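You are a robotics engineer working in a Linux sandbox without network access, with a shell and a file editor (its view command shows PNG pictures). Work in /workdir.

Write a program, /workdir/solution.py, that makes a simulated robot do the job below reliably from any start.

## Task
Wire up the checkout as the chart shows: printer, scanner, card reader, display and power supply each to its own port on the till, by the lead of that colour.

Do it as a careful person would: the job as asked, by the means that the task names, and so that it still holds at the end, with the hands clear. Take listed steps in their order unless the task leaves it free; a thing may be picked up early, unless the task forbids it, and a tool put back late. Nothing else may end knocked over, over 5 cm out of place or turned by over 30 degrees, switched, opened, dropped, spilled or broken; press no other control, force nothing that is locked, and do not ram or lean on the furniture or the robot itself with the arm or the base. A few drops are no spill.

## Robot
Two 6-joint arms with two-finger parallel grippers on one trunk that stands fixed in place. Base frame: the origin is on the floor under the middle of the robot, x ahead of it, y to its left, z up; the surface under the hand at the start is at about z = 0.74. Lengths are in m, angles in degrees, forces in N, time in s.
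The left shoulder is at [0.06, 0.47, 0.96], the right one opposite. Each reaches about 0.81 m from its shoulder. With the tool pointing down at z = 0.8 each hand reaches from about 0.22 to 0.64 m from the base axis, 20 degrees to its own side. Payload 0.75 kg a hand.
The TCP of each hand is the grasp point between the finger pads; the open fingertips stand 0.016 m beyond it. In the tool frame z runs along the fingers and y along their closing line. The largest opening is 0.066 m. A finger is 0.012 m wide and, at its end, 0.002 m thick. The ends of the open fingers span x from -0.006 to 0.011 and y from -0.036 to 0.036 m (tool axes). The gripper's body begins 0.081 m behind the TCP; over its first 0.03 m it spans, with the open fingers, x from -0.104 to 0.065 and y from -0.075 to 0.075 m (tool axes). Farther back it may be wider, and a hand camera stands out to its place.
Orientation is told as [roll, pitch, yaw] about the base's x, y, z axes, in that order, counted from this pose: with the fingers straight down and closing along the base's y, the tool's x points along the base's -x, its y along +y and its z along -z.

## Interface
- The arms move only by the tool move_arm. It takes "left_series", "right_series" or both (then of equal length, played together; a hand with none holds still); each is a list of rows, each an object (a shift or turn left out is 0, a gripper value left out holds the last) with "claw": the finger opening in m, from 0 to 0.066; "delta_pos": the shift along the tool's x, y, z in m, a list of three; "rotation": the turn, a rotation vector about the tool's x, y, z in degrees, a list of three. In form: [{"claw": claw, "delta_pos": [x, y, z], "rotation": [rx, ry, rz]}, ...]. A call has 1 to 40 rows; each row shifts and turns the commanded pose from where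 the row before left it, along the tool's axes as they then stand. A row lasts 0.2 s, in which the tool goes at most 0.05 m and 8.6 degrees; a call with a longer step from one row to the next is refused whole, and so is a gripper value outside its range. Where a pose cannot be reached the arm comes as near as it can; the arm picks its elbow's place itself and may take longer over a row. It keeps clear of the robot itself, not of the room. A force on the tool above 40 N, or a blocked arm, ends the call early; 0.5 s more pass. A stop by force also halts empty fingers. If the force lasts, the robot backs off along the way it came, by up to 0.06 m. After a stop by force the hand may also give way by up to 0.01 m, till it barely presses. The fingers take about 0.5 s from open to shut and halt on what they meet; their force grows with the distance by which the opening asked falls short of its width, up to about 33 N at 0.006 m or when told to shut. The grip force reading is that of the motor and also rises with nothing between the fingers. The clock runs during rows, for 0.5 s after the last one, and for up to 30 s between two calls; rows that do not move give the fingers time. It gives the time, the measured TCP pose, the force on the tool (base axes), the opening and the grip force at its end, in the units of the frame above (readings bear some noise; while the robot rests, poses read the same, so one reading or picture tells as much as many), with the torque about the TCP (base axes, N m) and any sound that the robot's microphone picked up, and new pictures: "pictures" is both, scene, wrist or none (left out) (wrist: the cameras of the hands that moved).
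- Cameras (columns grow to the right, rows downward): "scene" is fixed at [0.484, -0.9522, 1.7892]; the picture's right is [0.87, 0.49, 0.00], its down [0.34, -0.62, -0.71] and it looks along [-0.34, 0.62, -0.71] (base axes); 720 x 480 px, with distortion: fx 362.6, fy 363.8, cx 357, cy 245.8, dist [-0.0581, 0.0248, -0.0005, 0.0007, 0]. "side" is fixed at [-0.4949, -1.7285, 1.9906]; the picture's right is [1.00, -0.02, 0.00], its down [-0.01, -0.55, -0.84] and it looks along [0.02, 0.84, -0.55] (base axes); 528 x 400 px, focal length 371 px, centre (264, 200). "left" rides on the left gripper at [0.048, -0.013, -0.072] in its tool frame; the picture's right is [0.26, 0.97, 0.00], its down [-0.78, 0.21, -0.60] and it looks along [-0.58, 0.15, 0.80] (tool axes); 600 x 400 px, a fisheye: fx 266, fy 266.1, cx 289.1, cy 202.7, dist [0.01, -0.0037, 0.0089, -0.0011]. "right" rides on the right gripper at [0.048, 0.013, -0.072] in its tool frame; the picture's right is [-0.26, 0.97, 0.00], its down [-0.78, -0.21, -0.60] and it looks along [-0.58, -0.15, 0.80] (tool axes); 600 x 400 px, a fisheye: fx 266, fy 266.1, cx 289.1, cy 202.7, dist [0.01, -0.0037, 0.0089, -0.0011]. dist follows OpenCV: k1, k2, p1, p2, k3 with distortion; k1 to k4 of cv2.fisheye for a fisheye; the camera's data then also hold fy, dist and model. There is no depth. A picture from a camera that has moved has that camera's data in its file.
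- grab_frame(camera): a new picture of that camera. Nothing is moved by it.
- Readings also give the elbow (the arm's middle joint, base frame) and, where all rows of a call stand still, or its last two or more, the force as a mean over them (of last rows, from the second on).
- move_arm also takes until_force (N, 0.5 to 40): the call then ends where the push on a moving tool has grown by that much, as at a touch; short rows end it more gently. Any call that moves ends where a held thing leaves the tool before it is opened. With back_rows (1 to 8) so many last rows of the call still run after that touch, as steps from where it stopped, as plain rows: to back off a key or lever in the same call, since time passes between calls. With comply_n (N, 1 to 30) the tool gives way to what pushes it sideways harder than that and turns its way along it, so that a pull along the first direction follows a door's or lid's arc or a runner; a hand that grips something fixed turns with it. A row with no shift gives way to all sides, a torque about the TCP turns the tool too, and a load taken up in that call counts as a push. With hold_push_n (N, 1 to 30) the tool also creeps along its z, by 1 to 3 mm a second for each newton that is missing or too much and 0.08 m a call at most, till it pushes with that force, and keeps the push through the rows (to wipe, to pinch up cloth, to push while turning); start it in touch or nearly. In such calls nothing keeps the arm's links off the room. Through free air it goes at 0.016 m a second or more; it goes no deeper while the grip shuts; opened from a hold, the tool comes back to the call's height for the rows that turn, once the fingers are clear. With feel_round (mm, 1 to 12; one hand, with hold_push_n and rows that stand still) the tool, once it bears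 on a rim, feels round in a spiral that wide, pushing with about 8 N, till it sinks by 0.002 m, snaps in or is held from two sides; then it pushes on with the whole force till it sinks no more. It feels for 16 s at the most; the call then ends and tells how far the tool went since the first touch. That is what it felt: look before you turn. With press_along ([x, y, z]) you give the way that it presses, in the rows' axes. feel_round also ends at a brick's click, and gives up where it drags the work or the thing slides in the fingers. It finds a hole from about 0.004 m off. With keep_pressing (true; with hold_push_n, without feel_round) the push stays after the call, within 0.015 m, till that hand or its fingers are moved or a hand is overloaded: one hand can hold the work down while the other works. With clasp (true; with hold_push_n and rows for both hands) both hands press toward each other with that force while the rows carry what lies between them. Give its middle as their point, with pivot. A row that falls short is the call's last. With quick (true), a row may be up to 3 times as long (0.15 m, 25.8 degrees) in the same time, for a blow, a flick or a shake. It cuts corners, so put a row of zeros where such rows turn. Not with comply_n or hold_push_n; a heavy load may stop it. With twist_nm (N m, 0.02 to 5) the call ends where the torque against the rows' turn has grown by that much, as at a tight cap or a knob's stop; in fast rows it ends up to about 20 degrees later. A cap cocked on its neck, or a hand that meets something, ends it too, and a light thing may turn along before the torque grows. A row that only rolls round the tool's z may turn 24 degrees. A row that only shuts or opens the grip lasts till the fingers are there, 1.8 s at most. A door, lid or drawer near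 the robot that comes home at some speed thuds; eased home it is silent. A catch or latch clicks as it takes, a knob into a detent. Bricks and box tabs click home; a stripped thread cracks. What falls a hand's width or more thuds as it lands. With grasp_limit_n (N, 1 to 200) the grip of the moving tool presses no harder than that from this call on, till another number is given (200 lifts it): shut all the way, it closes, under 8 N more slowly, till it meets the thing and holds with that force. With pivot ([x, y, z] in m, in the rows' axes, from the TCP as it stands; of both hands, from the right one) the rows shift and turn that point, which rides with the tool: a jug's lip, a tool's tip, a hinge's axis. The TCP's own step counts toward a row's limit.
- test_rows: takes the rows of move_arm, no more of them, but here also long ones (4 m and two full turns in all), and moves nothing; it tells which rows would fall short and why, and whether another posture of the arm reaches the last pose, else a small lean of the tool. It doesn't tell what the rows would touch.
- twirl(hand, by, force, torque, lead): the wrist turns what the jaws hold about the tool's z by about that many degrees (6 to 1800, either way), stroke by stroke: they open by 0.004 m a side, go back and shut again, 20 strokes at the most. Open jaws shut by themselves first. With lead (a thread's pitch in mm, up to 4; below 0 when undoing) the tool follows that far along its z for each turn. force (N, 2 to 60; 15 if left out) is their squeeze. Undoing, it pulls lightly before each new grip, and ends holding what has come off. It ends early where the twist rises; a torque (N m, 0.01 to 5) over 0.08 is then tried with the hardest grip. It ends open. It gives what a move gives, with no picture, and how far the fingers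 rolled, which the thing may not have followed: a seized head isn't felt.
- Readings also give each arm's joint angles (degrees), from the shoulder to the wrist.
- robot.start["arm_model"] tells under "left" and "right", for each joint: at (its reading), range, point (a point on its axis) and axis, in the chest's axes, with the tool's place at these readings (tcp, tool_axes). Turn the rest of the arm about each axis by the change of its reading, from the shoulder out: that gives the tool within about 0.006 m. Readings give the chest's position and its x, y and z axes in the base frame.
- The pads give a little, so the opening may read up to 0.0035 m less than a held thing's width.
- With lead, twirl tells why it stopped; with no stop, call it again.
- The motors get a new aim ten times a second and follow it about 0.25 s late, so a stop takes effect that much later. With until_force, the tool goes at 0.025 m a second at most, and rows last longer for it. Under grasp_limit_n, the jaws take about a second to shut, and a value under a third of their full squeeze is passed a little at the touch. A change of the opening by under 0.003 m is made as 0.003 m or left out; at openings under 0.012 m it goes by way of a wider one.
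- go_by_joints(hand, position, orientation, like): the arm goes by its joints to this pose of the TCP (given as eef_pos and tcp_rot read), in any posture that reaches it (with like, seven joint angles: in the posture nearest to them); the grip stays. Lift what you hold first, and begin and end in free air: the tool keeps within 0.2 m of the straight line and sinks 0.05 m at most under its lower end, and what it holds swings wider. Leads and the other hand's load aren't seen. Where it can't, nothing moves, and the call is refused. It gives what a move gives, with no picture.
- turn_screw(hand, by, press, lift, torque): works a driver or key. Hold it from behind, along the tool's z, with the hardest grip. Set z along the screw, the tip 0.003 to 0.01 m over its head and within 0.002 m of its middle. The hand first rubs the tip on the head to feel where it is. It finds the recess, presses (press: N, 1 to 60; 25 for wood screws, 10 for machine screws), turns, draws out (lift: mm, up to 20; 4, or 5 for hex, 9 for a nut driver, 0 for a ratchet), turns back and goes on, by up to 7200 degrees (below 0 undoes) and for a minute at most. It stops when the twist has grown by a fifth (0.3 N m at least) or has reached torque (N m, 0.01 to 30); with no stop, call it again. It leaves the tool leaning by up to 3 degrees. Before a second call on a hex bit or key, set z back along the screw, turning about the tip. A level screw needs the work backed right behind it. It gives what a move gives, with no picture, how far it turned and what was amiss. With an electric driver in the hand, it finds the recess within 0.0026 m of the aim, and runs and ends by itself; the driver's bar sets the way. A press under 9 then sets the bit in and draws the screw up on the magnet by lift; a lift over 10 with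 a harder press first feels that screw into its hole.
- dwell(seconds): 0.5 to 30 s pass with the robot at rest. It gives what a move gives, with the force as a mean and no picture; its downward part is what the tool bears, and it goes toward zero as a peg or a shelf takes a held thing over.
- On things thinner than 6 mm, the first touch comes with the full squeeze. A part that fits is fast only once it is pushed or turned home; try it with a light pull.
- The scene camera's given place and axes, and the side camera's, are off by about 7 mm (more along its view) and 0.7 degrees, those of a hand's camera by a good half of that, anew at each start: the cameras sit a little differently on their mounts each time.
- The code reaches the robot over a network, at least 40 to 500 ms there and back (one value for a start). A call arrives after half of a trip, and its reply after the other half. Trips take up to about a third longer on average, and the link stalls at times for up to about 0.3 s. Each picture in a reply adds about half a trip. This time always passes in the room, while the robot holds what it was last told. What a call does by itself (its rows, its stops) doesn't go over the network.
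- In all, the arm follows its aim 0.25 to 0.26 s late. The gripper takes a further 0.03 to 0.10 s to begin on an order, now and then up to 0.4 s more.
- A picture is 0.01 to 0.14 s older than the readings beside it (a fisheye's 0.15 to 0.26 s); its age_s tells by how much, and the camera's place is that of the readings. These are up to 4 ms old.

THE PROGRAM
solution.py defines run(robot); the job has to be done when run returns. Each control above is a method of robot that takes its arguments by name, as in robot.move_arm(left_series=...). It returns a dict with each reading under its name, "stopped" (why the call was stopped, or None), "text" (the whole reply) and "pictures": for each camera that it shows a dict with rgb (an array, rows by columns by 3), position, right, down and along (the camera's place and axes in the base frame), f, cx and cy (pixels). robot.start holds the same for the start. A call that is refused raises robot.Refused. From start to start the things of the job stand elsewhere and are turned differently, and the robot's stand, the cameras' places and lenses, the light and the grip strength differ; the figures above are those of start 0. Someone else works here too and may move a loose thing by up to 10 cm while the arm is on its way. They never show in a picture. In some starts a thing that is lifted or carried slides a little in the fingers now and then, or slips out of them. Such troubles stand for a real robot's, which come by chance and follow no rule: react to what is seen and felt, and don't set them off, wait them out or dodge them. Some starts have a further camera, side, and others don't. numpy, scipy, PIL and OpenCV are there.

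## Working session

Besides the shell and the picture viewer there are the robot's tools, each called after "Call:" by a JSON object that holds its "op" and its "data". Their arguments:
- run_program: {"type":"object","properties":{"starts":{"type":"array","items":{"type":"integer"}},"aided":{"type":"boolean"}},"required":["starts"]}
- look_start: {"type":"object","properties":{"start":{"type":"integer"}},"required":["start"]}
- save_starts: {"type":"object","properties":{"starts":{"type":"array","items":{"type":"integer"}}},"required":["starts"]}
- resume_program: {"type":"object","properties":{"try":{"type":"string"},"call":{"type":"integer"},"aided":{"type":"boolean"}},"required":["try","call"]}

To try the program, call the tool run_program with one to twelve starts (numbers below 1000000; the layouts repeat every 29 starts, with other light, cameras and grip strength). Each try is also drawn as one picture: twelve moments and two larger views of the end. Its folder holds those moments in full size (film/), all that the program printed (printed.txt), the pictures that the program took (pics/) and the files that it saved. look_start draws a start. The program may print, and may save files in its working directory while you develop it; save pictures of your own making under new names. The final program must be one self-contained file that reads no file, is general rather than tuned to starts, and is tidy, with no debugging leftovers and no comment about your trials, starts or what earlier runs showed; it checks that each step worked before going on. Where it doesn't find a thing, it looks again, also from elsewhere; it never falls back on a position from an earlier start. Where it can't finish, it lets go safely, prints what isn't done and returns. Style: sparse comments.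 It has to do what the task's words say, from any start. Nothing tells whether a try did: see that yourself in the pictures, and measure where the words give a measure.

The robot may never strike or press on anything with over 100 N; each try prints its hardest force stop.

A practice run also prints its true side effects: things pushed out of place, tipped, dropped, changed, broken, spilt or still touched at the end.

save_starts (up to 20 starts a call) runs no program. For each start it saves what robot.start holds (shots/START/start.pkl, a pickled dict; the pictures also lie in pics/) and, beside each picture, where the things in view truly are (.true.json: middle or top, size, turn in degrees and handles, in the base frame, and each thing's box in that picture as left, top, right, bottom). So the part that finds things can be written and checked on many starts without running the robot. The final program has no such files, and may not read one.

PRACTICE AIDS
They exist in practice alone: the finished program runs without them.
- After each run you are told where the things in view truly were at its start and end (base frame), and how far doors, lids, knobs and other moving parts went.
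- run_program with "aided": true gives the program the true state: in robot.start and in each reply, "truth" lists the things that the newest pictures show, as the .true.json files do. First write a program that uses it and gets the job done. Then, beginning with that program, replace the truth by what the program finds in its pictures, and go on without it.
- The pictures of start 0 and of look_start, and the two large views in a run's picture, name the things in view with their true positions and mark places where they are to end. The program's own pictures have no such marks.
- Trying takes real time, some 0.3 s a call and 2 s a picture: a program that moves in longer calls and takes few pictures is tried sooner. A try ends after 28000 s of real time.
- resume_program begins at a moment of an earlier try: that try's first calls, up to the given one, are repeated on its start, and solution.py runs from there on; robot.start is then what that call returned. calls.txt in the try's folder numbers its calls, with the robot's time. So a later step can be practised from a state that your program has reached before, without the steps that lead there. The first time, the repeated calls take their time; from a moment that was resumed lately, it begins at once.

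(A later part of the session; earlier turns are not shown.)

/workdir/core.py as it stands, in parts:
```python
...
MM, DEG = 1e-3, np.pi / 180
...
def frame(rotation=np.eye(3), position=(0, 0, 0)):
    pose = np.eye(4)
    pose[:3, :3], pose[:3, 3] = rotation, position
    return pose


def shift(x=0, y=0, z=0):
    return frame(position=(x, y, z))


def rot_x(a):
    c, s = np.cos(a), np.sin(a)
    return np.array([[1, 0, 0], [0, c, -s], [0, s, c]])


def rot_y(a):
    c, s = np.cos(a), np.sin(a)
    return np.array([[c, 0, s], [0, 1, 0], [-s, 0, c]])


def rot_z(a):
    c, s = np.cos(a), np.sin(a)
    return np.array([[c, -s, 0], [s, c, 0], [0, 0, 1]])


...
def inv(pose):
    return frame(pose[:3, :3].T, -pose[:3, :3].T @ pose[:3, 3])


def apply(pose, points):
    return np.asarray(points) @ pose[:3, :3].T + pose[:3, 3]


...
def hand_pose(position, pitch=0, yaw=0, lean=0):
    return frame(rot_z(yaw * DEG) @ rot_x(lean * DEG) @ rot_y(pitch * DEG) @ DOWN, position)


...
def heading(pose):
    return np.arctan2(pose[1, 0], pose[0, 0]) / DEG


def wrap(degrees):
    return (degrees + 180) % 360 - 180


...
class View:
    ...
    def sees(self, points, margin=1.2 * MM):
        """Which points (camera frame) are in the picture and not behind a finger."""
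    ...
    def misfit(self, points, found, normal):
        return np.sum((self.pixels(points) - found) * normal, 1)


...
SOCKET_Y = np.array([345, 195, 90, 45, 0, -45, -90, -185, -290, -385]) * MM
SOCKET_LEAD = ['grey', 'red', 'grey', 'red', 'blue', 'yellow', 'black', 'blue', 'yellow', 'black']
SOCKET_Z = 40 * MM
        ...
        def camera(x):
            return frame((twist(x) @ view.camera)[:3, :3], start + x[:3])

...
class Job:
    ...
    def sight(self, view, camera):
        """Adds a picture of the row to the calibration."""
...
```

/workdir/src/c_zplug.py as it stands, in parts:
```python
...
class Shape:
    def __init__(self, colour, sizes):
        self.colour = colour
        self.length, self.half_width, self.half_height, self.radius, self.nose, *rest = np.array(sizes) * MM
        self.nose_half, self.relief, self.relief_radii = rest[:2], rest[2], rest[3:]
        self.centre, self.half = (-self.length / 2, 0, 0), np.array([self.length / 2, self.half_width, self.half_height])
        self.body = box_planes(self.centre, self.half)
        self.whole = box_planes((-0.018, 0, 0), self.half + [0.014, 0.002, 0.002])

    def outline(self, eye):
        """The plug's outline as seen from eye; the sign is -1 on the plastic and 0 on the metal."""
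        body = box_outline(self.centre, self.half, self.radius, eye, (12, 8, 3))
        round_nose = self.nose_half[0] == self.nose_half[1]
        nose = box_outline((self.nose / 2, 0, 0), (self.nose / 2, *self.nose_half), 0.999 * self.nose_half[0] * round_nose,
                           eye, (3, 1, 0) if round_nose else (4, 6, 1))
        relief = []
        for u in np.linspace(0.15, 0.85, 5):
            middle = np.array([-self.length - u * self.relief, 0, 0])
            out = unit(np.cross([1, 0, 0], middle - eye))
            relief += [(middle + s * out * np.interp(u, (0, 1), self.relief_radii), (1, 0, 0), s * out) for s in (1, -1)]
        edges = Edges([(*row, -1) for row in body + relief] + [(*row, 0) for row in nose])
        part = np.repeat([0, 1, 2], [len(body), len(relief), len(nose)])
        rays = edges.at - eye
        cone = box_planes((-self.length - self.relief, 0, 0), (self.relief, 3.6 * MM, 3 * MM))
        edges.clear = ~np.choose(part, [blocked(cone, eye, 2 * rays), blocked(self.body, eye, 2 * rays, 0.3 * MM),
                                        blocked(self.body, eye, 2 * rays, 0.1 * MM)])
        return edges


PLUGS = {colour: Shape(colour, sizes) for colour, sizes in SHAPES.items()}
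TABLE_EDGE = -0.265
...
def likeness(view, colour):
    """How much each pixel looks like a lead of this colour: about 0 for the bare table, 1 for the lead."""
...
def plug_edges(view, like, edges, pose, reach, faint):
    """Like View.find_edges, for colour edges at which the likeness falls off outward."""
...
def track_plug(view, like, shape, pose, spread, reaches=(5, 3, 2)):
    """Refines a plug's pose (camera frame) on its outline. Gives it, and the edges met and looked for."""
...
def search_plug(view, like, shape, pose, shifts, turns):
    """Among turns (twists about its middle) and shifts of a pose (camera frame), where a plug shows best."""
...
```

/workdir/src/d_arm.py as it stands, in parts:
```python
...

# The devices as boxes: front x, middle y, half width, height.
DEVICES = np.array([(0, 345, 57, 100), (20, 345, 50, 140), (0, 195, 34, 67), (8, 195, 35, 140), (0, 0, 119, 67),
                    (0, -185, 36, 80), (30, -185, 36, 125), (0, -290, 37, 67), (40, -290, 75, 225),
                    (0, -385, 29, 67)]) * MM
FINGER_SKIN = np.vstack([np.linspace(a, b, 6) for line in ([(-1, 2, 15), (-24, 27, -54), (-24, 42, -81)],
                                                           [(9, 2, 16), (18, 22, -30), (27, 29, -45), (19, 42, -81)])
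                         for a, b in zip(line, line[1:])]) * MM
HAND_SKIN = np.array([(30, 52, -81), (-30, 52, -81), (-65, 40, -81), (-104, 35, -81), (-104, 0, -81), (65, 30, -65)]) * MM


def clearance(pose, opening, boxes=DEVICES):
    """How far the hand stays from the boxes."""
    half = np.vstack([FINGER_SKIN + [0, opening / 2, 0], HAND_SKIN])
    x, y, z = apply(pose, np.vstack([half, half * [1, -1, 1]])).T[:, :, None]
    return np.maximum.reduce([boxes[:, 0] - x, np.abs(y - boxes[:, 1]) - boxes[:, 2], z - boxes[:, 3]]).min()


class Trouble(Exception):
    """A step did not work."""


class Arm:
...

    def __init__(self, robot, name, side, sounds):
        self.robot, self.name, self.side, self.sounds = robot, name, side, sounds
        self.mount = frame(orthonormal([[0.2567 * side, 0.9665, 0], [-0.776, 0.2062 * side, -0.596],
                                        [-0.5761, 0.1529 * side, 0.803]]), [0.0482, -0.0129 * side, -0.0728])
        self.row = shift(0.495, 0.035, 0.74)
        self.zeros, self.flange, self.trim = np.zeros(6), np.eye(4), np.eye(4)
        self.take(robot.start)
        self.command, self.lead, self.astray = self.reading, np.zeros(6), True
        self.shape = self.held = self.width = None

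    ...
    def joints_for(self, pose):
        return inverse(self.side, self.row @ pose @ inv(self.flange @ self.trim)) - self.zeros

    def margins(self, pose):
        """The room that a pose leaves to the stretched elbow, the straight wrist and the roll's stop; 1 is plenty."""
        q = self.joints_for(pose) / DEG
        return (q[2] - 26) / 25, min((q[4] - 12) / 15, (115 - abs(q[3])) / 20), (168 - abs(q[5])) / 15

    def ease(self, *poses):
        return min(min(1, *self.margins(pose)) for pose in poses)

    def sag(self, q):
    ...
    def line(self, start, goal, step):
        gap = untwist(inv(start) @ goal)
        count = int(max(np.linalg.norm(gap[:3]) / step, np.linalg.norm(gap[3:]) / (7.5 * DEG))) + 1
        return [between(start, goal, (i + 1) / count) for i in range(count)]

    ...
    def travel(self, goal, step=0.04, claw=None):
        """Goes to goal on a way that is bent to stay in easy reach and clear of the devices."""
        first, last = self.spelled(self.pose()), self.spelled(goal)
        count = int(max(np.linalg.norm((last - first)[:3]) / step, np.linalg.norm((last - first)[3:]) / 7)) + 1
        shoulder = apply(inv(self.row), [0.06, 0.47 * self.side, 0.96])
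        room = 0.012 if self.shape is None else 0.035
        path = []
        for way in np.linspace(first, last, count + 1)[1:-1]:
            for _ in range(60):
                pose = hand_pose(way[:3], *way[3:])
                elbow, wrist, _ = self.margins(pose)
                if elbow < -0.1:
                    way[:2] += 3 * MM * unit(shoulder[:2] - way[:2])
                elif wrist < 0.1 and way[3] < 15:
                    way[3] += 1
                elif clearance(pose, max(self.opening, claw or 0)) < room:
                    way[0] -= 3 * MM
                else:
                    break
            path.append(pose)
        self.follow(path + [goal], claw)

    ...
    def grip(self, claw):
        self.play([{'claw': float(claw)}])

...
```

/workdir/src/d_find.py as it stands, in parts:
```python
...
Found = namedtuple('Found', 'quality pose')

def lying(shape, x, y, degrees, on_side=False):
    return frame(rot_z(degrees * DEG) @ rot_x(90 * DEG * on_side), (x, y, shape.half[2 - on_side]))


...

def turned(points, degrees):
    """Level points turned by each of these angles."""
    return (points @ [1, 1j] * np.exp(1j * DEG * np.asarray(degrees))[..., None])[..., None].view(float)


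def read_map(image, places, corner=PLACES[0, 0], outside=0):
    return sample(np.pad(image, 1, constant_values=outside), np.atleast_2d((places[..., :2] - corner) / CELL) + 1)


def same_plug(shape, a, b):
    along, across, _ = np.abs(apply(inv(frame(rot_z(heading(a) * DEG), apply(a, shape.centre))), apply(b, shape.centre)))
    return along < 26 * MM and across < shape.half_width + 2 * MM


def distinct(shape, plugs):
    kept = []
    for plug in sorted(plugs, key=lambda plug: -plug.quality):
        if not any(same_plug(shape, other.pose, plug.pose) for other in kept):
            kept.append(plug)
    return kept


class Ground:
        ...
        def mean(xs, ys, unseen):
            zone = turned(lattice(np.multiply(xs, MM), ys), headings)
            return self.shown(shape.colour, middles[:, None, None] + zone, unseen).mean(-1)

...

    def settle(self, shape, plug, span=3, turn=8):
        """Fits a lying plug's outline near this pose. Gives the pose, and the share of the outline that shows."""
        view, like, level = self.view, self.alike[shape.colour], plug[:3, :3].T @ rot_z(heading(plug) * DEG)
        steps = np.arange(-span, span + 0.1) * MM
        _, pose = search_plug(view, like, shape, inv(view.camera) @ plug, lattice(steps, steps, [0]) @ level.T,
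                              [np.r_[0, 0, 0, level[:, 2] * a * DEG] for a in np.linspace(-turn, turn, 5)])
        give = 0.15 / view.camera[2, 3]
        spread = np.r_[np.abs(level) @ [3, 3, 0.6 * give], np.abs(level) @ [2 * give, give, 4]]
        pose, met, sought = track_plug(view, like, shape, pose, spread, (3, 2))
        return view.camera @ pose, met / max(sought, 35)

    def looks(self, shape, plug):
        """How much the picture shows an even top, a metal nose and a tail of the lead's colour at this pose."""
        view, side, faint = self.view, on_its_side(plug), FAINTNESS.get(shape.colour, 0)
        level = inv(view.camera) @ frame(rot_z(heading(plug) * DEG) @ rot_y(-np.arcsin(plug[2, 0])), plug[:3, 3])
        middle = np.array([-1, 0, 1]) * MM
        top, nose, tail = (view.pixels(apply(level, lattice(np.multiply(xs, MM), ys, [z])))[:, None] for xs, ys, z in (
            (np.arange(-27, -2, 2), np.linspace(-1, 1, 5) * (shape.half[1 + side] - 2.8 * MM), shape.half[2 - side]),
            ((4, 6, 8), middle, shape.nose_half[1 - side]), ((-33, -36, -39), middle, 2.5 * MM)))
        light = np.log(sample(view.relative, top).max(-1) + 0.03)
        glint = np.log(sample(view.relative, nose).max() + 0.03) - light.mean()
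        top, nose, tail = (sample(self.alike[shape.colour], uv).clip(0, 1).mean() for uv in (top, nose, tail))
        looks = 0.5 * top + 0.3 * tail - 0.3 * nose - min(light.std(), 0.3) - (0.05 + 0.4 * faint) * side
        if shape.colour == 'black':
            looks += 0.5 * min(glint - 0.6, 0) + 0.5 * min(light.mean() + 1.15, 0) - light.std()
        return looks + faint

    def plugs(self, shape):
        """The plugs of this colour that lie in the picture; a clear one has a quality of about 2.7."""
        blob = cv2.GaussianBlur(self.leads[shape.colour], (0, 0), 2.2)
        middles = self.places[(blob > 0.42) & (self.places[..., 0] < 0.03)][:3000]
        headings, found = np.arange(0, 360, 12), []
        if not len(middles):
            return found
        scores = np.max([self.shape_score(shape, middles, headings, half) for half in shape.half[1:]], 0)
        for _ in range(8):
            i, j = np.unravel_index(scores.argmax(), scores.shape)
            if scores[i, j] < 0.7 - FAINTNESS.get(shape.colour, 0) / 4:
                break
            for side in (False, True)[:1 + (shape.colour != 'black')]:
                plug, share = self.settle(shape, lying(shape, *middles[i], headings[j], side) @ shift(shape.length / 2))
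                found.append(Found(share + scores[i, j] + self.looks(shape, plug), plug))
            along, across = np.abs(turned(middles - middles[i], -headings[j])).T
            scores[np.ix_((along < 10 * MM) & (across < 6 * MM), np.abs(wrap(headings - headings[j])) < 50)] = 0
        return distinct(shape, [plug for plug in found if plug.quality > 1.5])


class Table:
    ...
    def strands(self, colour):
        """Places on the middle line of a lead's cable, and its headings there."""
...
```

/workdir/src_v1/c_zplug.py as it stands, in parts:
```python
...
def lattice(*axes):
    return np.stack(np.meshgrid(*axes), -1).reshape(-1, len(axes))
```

View /workdir/v/a.png

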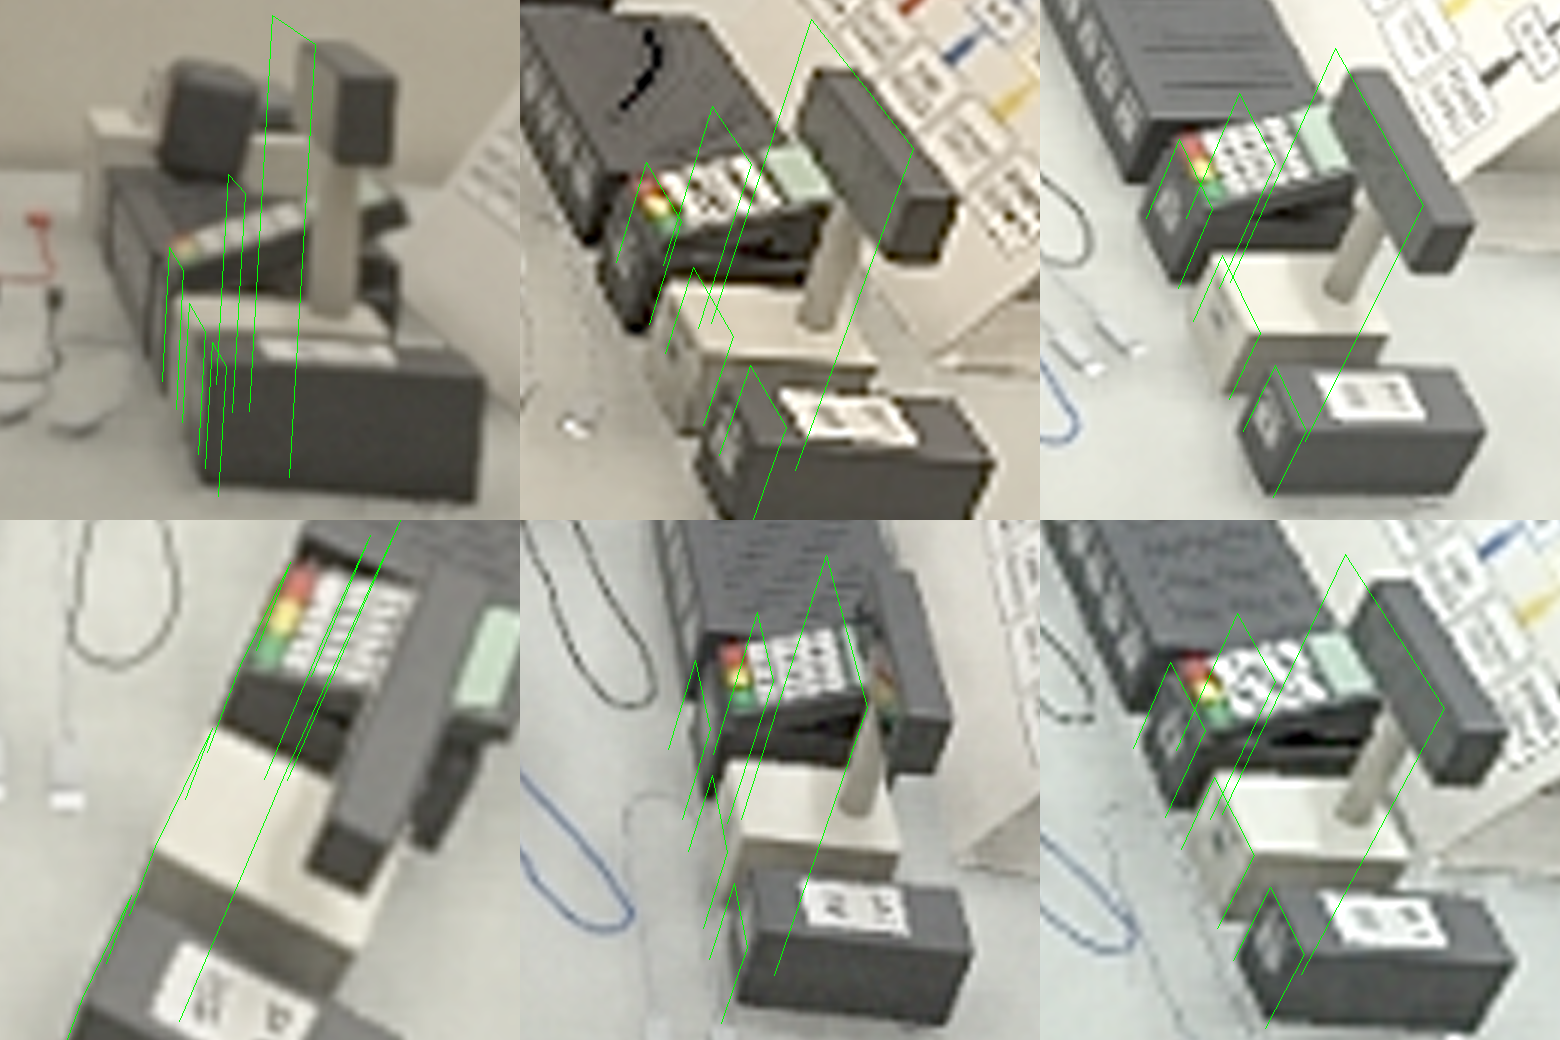

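```bash
cd /workdir && cp -r src src_v3 && python - <<'E'
import re
p='src/d_arm.py'; s=open(p).read()
a=s.index('# The devices as boxes'); b=s.index('class Trouble')
s=s[:a]+'''# The devices as boxes: front x, middle y, half width, height.
DEVICES = np.array([(0, 345, 57, 100), (20, 345, 50, 140), (0, 195, 34, 67), (8, 195, 35, 140), (0, 0, 119, 67),
                    (0, -185, 36, 80), (30, -185, 36, 125), (0, -290, 37, 67), (50, -290, 68, 210),
                    (0, -385, 29, 67)]) * MM
# The front and the top of the robot's own mounting plate, in the base frame.
PLATE = (0.181, 0.826)


def skin(*lines):
    """Points along these lines (mm) on one half of the hand."""
    return np.vstack([np.linspace(a, b, 6) for line in lines for a, b in zip(line, line[1:])]) * MM


FINGER_SKIN = skin([(-1, 2, 15), (-24, 27, -54), (-24, 42, -81)], [(9, 2, 16), (18, 22, -30), (27, 29, -45), (19, 42, -81)])
HAND_SKIN = skin([(-104, 0, -81), (-104, 23, -81), (-30, 23, -81)], [(30, 30, -81), (65, 30, -65), (65, 0, -65)],
                 [(-9, 30, -62), (-9, 76, -62), (16, 76, -62), (16, 76, -92), (-9, 76, -92)])


'''+s[b:]
s=s.replace('''    def __init__(self, robot, name, side, sounds):
        self.robot, self.name, self.side, self.sounds = robot, name, side, sounds
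''','''    def __init__(self, robot, name, side, sounds):
        self.robot, self.name, self.side, self.sounds, self.obstacles = robot, name, side, sounds, DEVICES
''')
s=s.replace('''        """The room that a pose leaves to the stretched elbow, the straight wrist and the roll's stop; 1 is plenty."""
        q = self.joints_for(pose) / DEG
        return (q[2] - 26) / 25, min((q[4] - 12) / 15, (115 - abs(q[3])) / 20), (168 - abs(q[5])) / 15

    def ease(self, *poses):
        return min(min(1, *self.margins(pose)) for pose in poses)
''','''        """The room that a pose leaves to the stretched arm, the straight wrist and the roll's stop; 1 is plenty."""
        q = self.joints_for(pose) / DEG
        return (min((q[2] - 26) / 25, (67 - q[1]) / 8), min((q[4] - 12) / 15, (115 - abs(q[3])) / 20),
                (168 - abs(q[5])) / 15)

    def ease(self, *poses):
        return min(min(1, *self.margins(pose)) for pose in poses)

    def gaps(self, pose, opening):
        """How far the hand stays from the obstacles and from the mounting plate, and its body from the table."""
        half = np.vstack([FINGER_SKIN + [0, opening / 2, 0], HAND_SKIN])
        points = apply(pose, np.vstack([half, half * [1, -1, 1]]))
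        (x, y, z), (front, middle, half_width, top) = points.T[:, :, None], self.obstacles.T
        return (np.maximum(np.maximum(front - x, z - top), np.abs(y - middle) - half_width).min(),
                (apply(self.row, points)[:, ::2] - PLATE).max(1).min(), z[np.tile(half[:, 2] < -0.025, 2)].min() - 0.008)

    def clearance(self, pose, opening):
        return min(self.gaps(pose, opening))
''')
s=s.replace('''        """Goes to goal on a way that is bent to stay in easy reach and clear of the devices."""''','''        """Goes to goal on a way that is bent to stay in easy reach and clear of the obstacles."""''')
s=s.replace('''                elbow, wrist, _ = self.margins(pose)
                if elbow < -0.1:''','''                (elbow, wrist, _), (ahead, behind, _) = self.margins(pose), self.gaps(pose, max(self.opening, claw or 0))
                if elbow < -0.1:''')
s=s.replace('''                elif clearance(pose, max(self.opening, claw or 0)) < room:
                    way[0] -= 3 * MM
''','''                elif ahead < room:
                    way[0] -= 3 * MM
                elif behind < 0.012:
                    way[2] += 3 * MM
''')
open(p,'w').write(s)

p='src/d_find.py'; s=open(p).read()
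a=s.index('def lying('); b=s.index('def turned(')
s=s[:a]+'''def lying(shape, x, y, degrees, rolled=0, dip=0):
    """A plug that rests on the table with its middle above x, y."""
    turn = rot_z(degrees * DEG) @ rot_y(dip * DEG) @ rot_x(rolled * DEG)
    return frame(turn, (x, y, np.abs(turn[2]) @ shape.half)) @ shift(shape.length / 2)


def middle_of(shape, plug):
    return apply(plug, shape.centre)


def unrolled(plug):
    return plug @ frame(rot_x(-np.arctan2(plug[2, 1], plug[2, 2])))


def roll_of(shape, plug):
    """How far a plug is rolled from lying flat; it fits with either face up, and a round one with any."""
    period = 90 if shape.round else 180
    return (np.arctan2(plug[2, 1], plug[2, 2]) / DEG + period / 2) % period - period / 2


def on_its_side(plug):
    return bool(abs(plug[2, 2]) < 0.7)


def settle(view, like, shape, plug, spread):
    """Fits a lying plug's outline near this pose. Gives the pose, and the edges met and looked for."""
    level, steps = plug[:3, :3].T @ rot_z(heading(plug) * DEG), np.arange(-3, 3.1) * MM
    _, pose = search_plug(view, like, shape, inv(view.camera) @ plug, lattice(steps, steps, [0]) @ level.T,
                          [np.r_[0, 0, 0, level[:, 2] * a * DEG] for a in (-8, -4, 0, 4, 8)])
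    pose, met, sought = track_plug(view, like, shape, pose, np.ravel(np.reshape(spread, (2, 3)) @ np.abs(level.T)), (4, 3, 2))
    return view.camera @ pose, met, sought


def examine(view, shape, plug):
    """From a close picture: how a plug lies, also when it is rolled or dips, and how well its outline shows."""
    like, eye = likeness(view, shape.colour), view.camera[:3, 3]

    def resting(plug, rolled, dip, lift=0):
        ray, height = middle_of(shape, plug) - eye, middle_of(shape, lying(shape, 0, 0, 0, rolled, dip))[2] + lift
        return shift(z=lift) @ lying(shape, *(eye + ray * (height - eye[2]) / ray[2])[:2], heading(plug), rolled, dip)

    def showing(plug):
        pose = inv(view.camera) @ plug
        edges = shape.outline(inv(pose)[:3, 3])
        uv, normal, strength = plug_edges(view, like, edges, pose, 2, shape.colour == 'grey')
        good = strength / (strength + 4) * np.exp(-0.8 * view.misfit(apply(pose, edges.at), uv, normal) ** 2)
        visible = edges.clear & view.sees(apply(pose, edges.at), 0.2 * MM)
        return sum(weight * good[part].sum() / max(part.sum(), least) for weight, least, part in (
            (0.7, 25, visible & (edges.sign < 0)), (0.3, 4, visible & (edges.sign == 0))))

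    rolls = (-30, 0, 30) if shape.round else range(-80, 91, 20)
    fits = [settle(view, like, shape, resting(plug, *angles), (2, 2, 2, 5, 3, 3))[0]
            for angles in [(rolled, 0) for rolled in rolls] + [(0, 15), (0, -15)]]
    plug = max(fits, key=lambda fit: showing(fit) - 0.02 * abs(np.sin(roll_of(shape, fit) * DEG)))
    lift = middle_of(shape, plug)[2] - np.abs(plug[2, :3]) @ shape.half
    return resting(plug, roll_of(shape, plug), -np.arcsin(plug[2, 0]) / DEG, max(lift - 3 * MM, 0)), showing(plug)


'''+s[b:]
a=s.index('    def settle(self, shape'); b=s.index('    def looks(')
s=s[:a]+s[b:]
s=s.replace('''            for side in (False, True)[:1 + (shape.colour != 'black')]:
                plug, share = self.settle(shape, lying(shape, *middles[i], headings[j], side) @ shift(shape.length / 2))
                found.append(Found(share + scores[i, j] + self.looks(shape, plug), plug))
''','''            for rolled in (0,) if shape.round else (0, 90):
                plug, met, sought = settle(self.view, self.alike[shape.colour], shape,
                                           lying(shape, *middles[i], headings[j], rolled), (3, 3, 0.6 * give, 2 * give, give, 4))
                found.append(Found(met / max(sought, 35) + scores[i, j] + self.looks(shape, plug), plug))
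''')
s=s.replace('''        headings, found = np.arange(0, 360, 12), []
''','''        headings, found, give = np.arange(0, 360, 12), [], 0.15 / self.view.camera[2, 3]
''')
s=s.replace('''        return distinct(shape, [plug for plug in found if plug.quality > 1.5])
''','''        return distinct(shape, [plug for plug in found if plug.quality > 1.5 and not in_device(shape, plug.pose)])
''')
s=s.replace('''def same_plug(''','''def in_device(shape, plug):
    x, y, _ = apply(plug, lattice([-shape.length, 0], [-5 * MM, 5 * MM], [0])).T[:, :, None]
    return np.any((x > DEVICES[:, 0] + 2 * MM) & (np.abs(y - DEVICES[:, 1]) < DEVICES[:, 2] - 2 * MM))


def same_plug(''')
s=s.replace("apply(a, shape.centre))), apply(b, shape.centre)))","middle_of(shape, a))), middle_of(shape, b)))")
open(p,'w').write(s)

p='src/c_zplug.py'; s=open(p).read()
s=s.replace('''        self.centre, self.half = (''','''        self.round = self.nose_half[0] == self.nose_half[1]
        self.centre, self.half = (''')
s=s.replace('''        round_nose = self.nose_half[0] == self.nose_half[1]
''','').replace('round_nose','self.round')
open(p,'w').write(s)
E
cat > src/e_plan.py <<'E'


# ---- Plans ----

FINGERTIP, TIP_HALF_WIDTH = np.array([4.2, 0, 15.3]) * MM, 4.8 * MM
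CABLE = Shape('cable', (0, 2.2, 2.2, 2.2, 0, 0, 0, 0, 0, 0))
FREE_END, LEG = 0.09, 0.24
# A hold: the hand's pitch against the plug, its lean about it, its turn (0 or 180) and its place along it.
Hold = namedtuple('Hold', 'arm pitch lean turn along', defaults=(0, 0, 0))
Plan = namedtuple('Plan', 'merit shape pose hold drop')
NO_PLAN = Plan(-np.inf, None, None, None, None)


def best(plans):
    return max(plans, key=lambda plan: plan.merit, default=NO_PLAN)


def seat(socket):
    return shift(0, SOCKET_Y[socket], SOCKET_Z)


def skew(shape, pose, hold):
    return roll_of(shape, pose) - hold.lean


def breadth(shape, degrees):
    """How wide a thing is between the pads when it is skewed by this much."""
    return 2 * shape.half[1:] @ np.abs([np.cos(degrees * DEG), np.sin(degrees * DEG)]) if shape.length else 2 * shape.radius


def squared(pose, hold):
    """The thing's pose once the pads have turned it square to them."""
    return unrolled(pose) @ frame(rot_x(hold.lean * DEG))


def grasp_pose(shape, pose, hold, height=0):
    """The hand's pose with its fingertips beside a lying thing, as deep as the table lets them; or that much above it."""
    square = squared(pose, hold)
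    hand = square @ hand_pose((hold.along - shape.length / 2, 0, 0), hold.pitch, hold.turn) @ shift(*-FINGERTIP)
    wide = breadth(shape, skew(shape, pose, hold)) / 2 + 5 * MM
    corners = apply(hand, FINGERTIP + lattice([-TIP_HALF_WIDTH, TIP_HALF_WIDTH], [-wide, wide], [0]))
    floor = max(2 - abs(hold.lean) / 20, 0.5) * MM if shape.length else 0
    deepest = TIP_HALF_WIDTH * abs(np.sin(hold.pitch * DEG)) - shape.half_height + floor
    return shift(*square[:3, 2] * (max((floor - corners[:, 2].min()) / square[2, 2], deepest) + height)) @ hand


def held_pose(shape, pose, hold):
    return inv(grasp_pose(shape, pose, hold)) @ squared(pose, hold)


def ease_of_grasp(shape, pose, hold):
    grasp = grasp_pose(shape, pose, hold)
    ease = hold.arm.ease(grasp, shift(z=0.06) @ grasp)
    if ease > 0:
        ease = min(ease, hold.arm.clearance(grasp, breadth(shape, skew(shape, pose, hold)) + 12 * MM) / (8 * MM))
    return ease


def ease_of_insertion(arm, held, socket):
    home = seat(socket) @ inv(held)
    ease = arm.ease(home, shift(-0.04) @ home)
    return min(ease, arm.clearance(home, 0.02) / (6 * MM)) if ease > -0.5 else ease


def merit(shape, pose, hold, ease):
    if ease <= 0:
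        return -np.inf
    awry = min(abs(skew(shape, pose, hold)), 20) / 40 + abs(hold.lean) / 150
    return np.sqrt(ease) - awry - abs(hold.pitch + 25) / 80 - hold.turn / 900 - 25 * abs(hold.along)


class Planner:
    """Finds ways to bring a plug to one socket. With boldness, chance has a say in them."""

    def __init__(self, arms, table, socket, random, boldness):
        self.arms, self.table, self.socket, self.random, self.boldness = arms, table, socket, random, boldness
        self.shape = PLUGS[SOCKET_LEAD[socket]]
        self.flat, self.other_end = lying(self.shape, 0, 0, 0), None
        holds = [Hold(arm, pitch, along=along * MM) for arm in arms for pitch in range(-40, -9, 5) for along in (0, -5, 5)]
        eases = [ease_of_insertion(hold.arm, held_pose(self.shape, self.flat, hold), socket) for hold in holds]
        self.takers = [(hold, ease) for hold, ease in zip(holds, eases) if ease > 0]

    def chance(self):
        return self.random.random() * self.boldness

    def crowding(self, shape, pose, along):
        """How much of the fingers' room beside a thing is taken by cables and plugs."""
        level = frame(rot_z(heading(pose) * DEG), middle_of(shape, pose))
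        wide = breadth(shape, roll_of(shape, pose)) / 2

        def share(taken, gaps):
            zone = lattice(along + np.arange(-6, 7, 1.5) * MM, np.r_[wide + gaps, -wide - gaps], [0])
            return read_map(taken, apply(level, zone)).mean()

        colour = self.shape.colour
        return share(self.table.taken(colour), np.arange(1, 8, 1.5) * MM) + share(self.table.taken(), np.array([5, 7]) * MM) / 3

    def holds(self, shape, pose, pairs):
        """Plans to take a thing in each of these holds, which come with a bound on their ease."""
        crowds = {along: self.crowding(shape, pose, along) for along in {hold.along for hold, _ in pairs}}
        return [Plan(merit(shape, pose, hold, min(ease, ease_of_grasp(shape, pose, hold))) - 3 * crowds[hold.along]
                     + self.chance() / 2, shape, pose, hold, None) for hold, ease in pairs]

    def direct(self, plug):
        """A hold in which the plug can go straight into the socket."""
        rolled = roll_of(self.shape, plug)
        give = 18 if self.shape.half_width < 1.3 * self.shape.half_height else 11
        leans = {np.clip(rolled * (abs(rolled) > 5), -38, 38) + step for step in (0, -give / 2, give / 2, 1 - give, give - 1)}
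        return best(self.holds(self.shape, plug, [(hold._replace(lean=lean), ease) for hold, ease in self.takers for lean in leans
                                                  if abs(lean) <= 38 and abs(lean - rolled) <= give + 2]))

    def handiness(self, plug):
        """How well a plug at this spot could be taken to the socket, even if it springs round a little."""
        turns = [plug @ frame(rot_z(degrees * DEG)) for degrees in (0, -25, 25)]
        eases = [max([min(ease, ease_of_grasp(self.shape, pose, hold)) for hold, ease in self.takers
                      if not hold.along and hold.pitch % 10], default=0) for pose in turns]
        return np.sqrt(np.clip(eases, 0, 1)).mean() if eases[0] > 0 else -np.inf

    def spots(self, shape, pose):
        """Places to lay a thing on, each with its cost and the pose that the plug will have; the cheapest come first."""
        taken, ahead, here = self.table.taken(), FREE_END * (shape is CABLE), middle_of(shape, pose)[:2]
        footprint = lattice(np.arange(-30, 28, 3), np.arange(-18, 19, 3)) * MM
        twisted = abs(roll_of(shape, pose)) > 30 and not shape.round
        spots = []
        for *place, degrees in lattice(np.arange(-0.2, -0.05, 0.02), np.arange(-0.42, 0.43, 0.03), np.arange(-90, 91, 30)):
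            plug = lying(self.shape, *(place + turned(np.array([ahead, 0]), degrees)[0] * (ahead > 0)), degrees)
            way = np.linalg.norm(place - here)
            cost = 4 * abs(plug[0, 3] + 0.11) + abs(wrap(degrees - heading(pose))) / 600 + way + self.chance()
            if self.other_end is not None:
                chord = place - self.other_end
                span = np.linalg.norm(chord)
                if span > (max(np.linalg.norm(here - self.other_end), 0.15) if ahead else 0.38):
                    continue
                natural = np.sign(chord[1]) * np.arcsin(span / (2 * LEG)) / DEG
                cost += twisted * (5 * abs(span - 0.33) + abs(degrees - natural) / 60 - way)
            if ahead or twisted:
                cost += 8 * max(FREE_END - way, 0)
            cost += 4 * read_map(taken, middle_of(self.shape, plug)[:2] + turned(footprint, degrees)).mean()
            spots.append((cost, (*place, degrees), plug))
        return sorted(spots, key=lambda entry: entry[0])

    def relay(self, shape, pose):
        """A hold, and a bare spot to lay the thing on from which the plug can be taken to the socket."""
        rolled = roll_of(shape, pose) * (shape is not CABLE)
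        upright = np.clip(rolled - 90 * round(rolled / 90), -20, 20)
        choices = ((0, -12, 12), (0, -12, 12), (0, 180), (0,)) if shape is CABLE else (
            (-25, -35, -12, 0), upright + np.array([0, -7, 7, -14, 14]), (0, 180), (0, -8 * MM, 8 * MM))
        givers = self.holds(shape, pose, [(Hold(*choice), 1) for choice in product(self.arms, *choices)])
        givers, plan = sorted((giver for giver in givers if giver.merit > -9), key=lambda giver: -giver.merit)[:16], NO_PLAN
        for cost, spot, plug in self.spots(shape, pose) if givers else ():
            if givers[0].merit + 1 - cost < plan.merit:
                break
            taking = self.handiness(plug) - cost
            for giver in givers:
                if taking + giver.merit > plan.merit:
                    hold = giver.hold._replace(lean=0)
                    laid = lying(shape, *spot, skew(shape, pose, giver.hold))
                    ease = ease_of_grasp(shape, laid, hold)
                    if ease > 0:
                        drop = unrolled(laid) @ inv(held_pose(shape, pose, giver.hold))
                        plan = best([plan, giver._replace(merit=taking + giver.merit + np.sqrt(ease) - 1, drop=drop)])
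        return plan

    def for_plug(self, plug):
        plan = self.direct(plug)
        if plan.merit < 0:
            relay = self.relay(self.shape, plug)
            plan = best([plan, relay._replace(merit=relay.merit / 3 - 0.6)])
        return plan

    def tug(self, plug):
        """A way to move a plug by its cable. Without a plug in sight, the cable is taken where it gets out of sight."""
        places, headings = self.table.strands(self.shape.colour)
        if len(places) < 10:
            return NO_PLAN
        if plug is not None:
            end = apply(plug, (-0.04, 0, 0))[:2]
        else:
            ends = places[places[:, 0] < TABLE_EDGE + 0.012]
            ends = ends if len(ends) and self.chance() < 0.3 else places
            away = np.linalg.norm(ends - (places.mean(0) if self.other_end is None else self.other_end), axis=1)
            end = ends[np.argmax(away * [1 + self.chance() for _ in away])]
        grips = []
        for place, degrees in zip(places[::3], headings[::3]):
            ahead, aside = turned(end - place, -degrees)[0]
            pose = lying(CABLE, *place, degrees + 180 * (ahead < 0))
            cost = 15 * abs(abs(ahead) - 0.035) + 25 * abs(aside) + 4 * self.crowding(CABLE, pose, 0) + self.chance()
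            if place[0] > TABLE_EDGE + 0.012:
                grips.append((cost, pose))
        for _, pose in sorted(grips, key=lambda grip: grip[0])[:60:4]:
            plan = self.relay(CABLE, pose)
            if plan.hold:
                return plan
        return NO_PLAN
E
```

```text
(no output)
```

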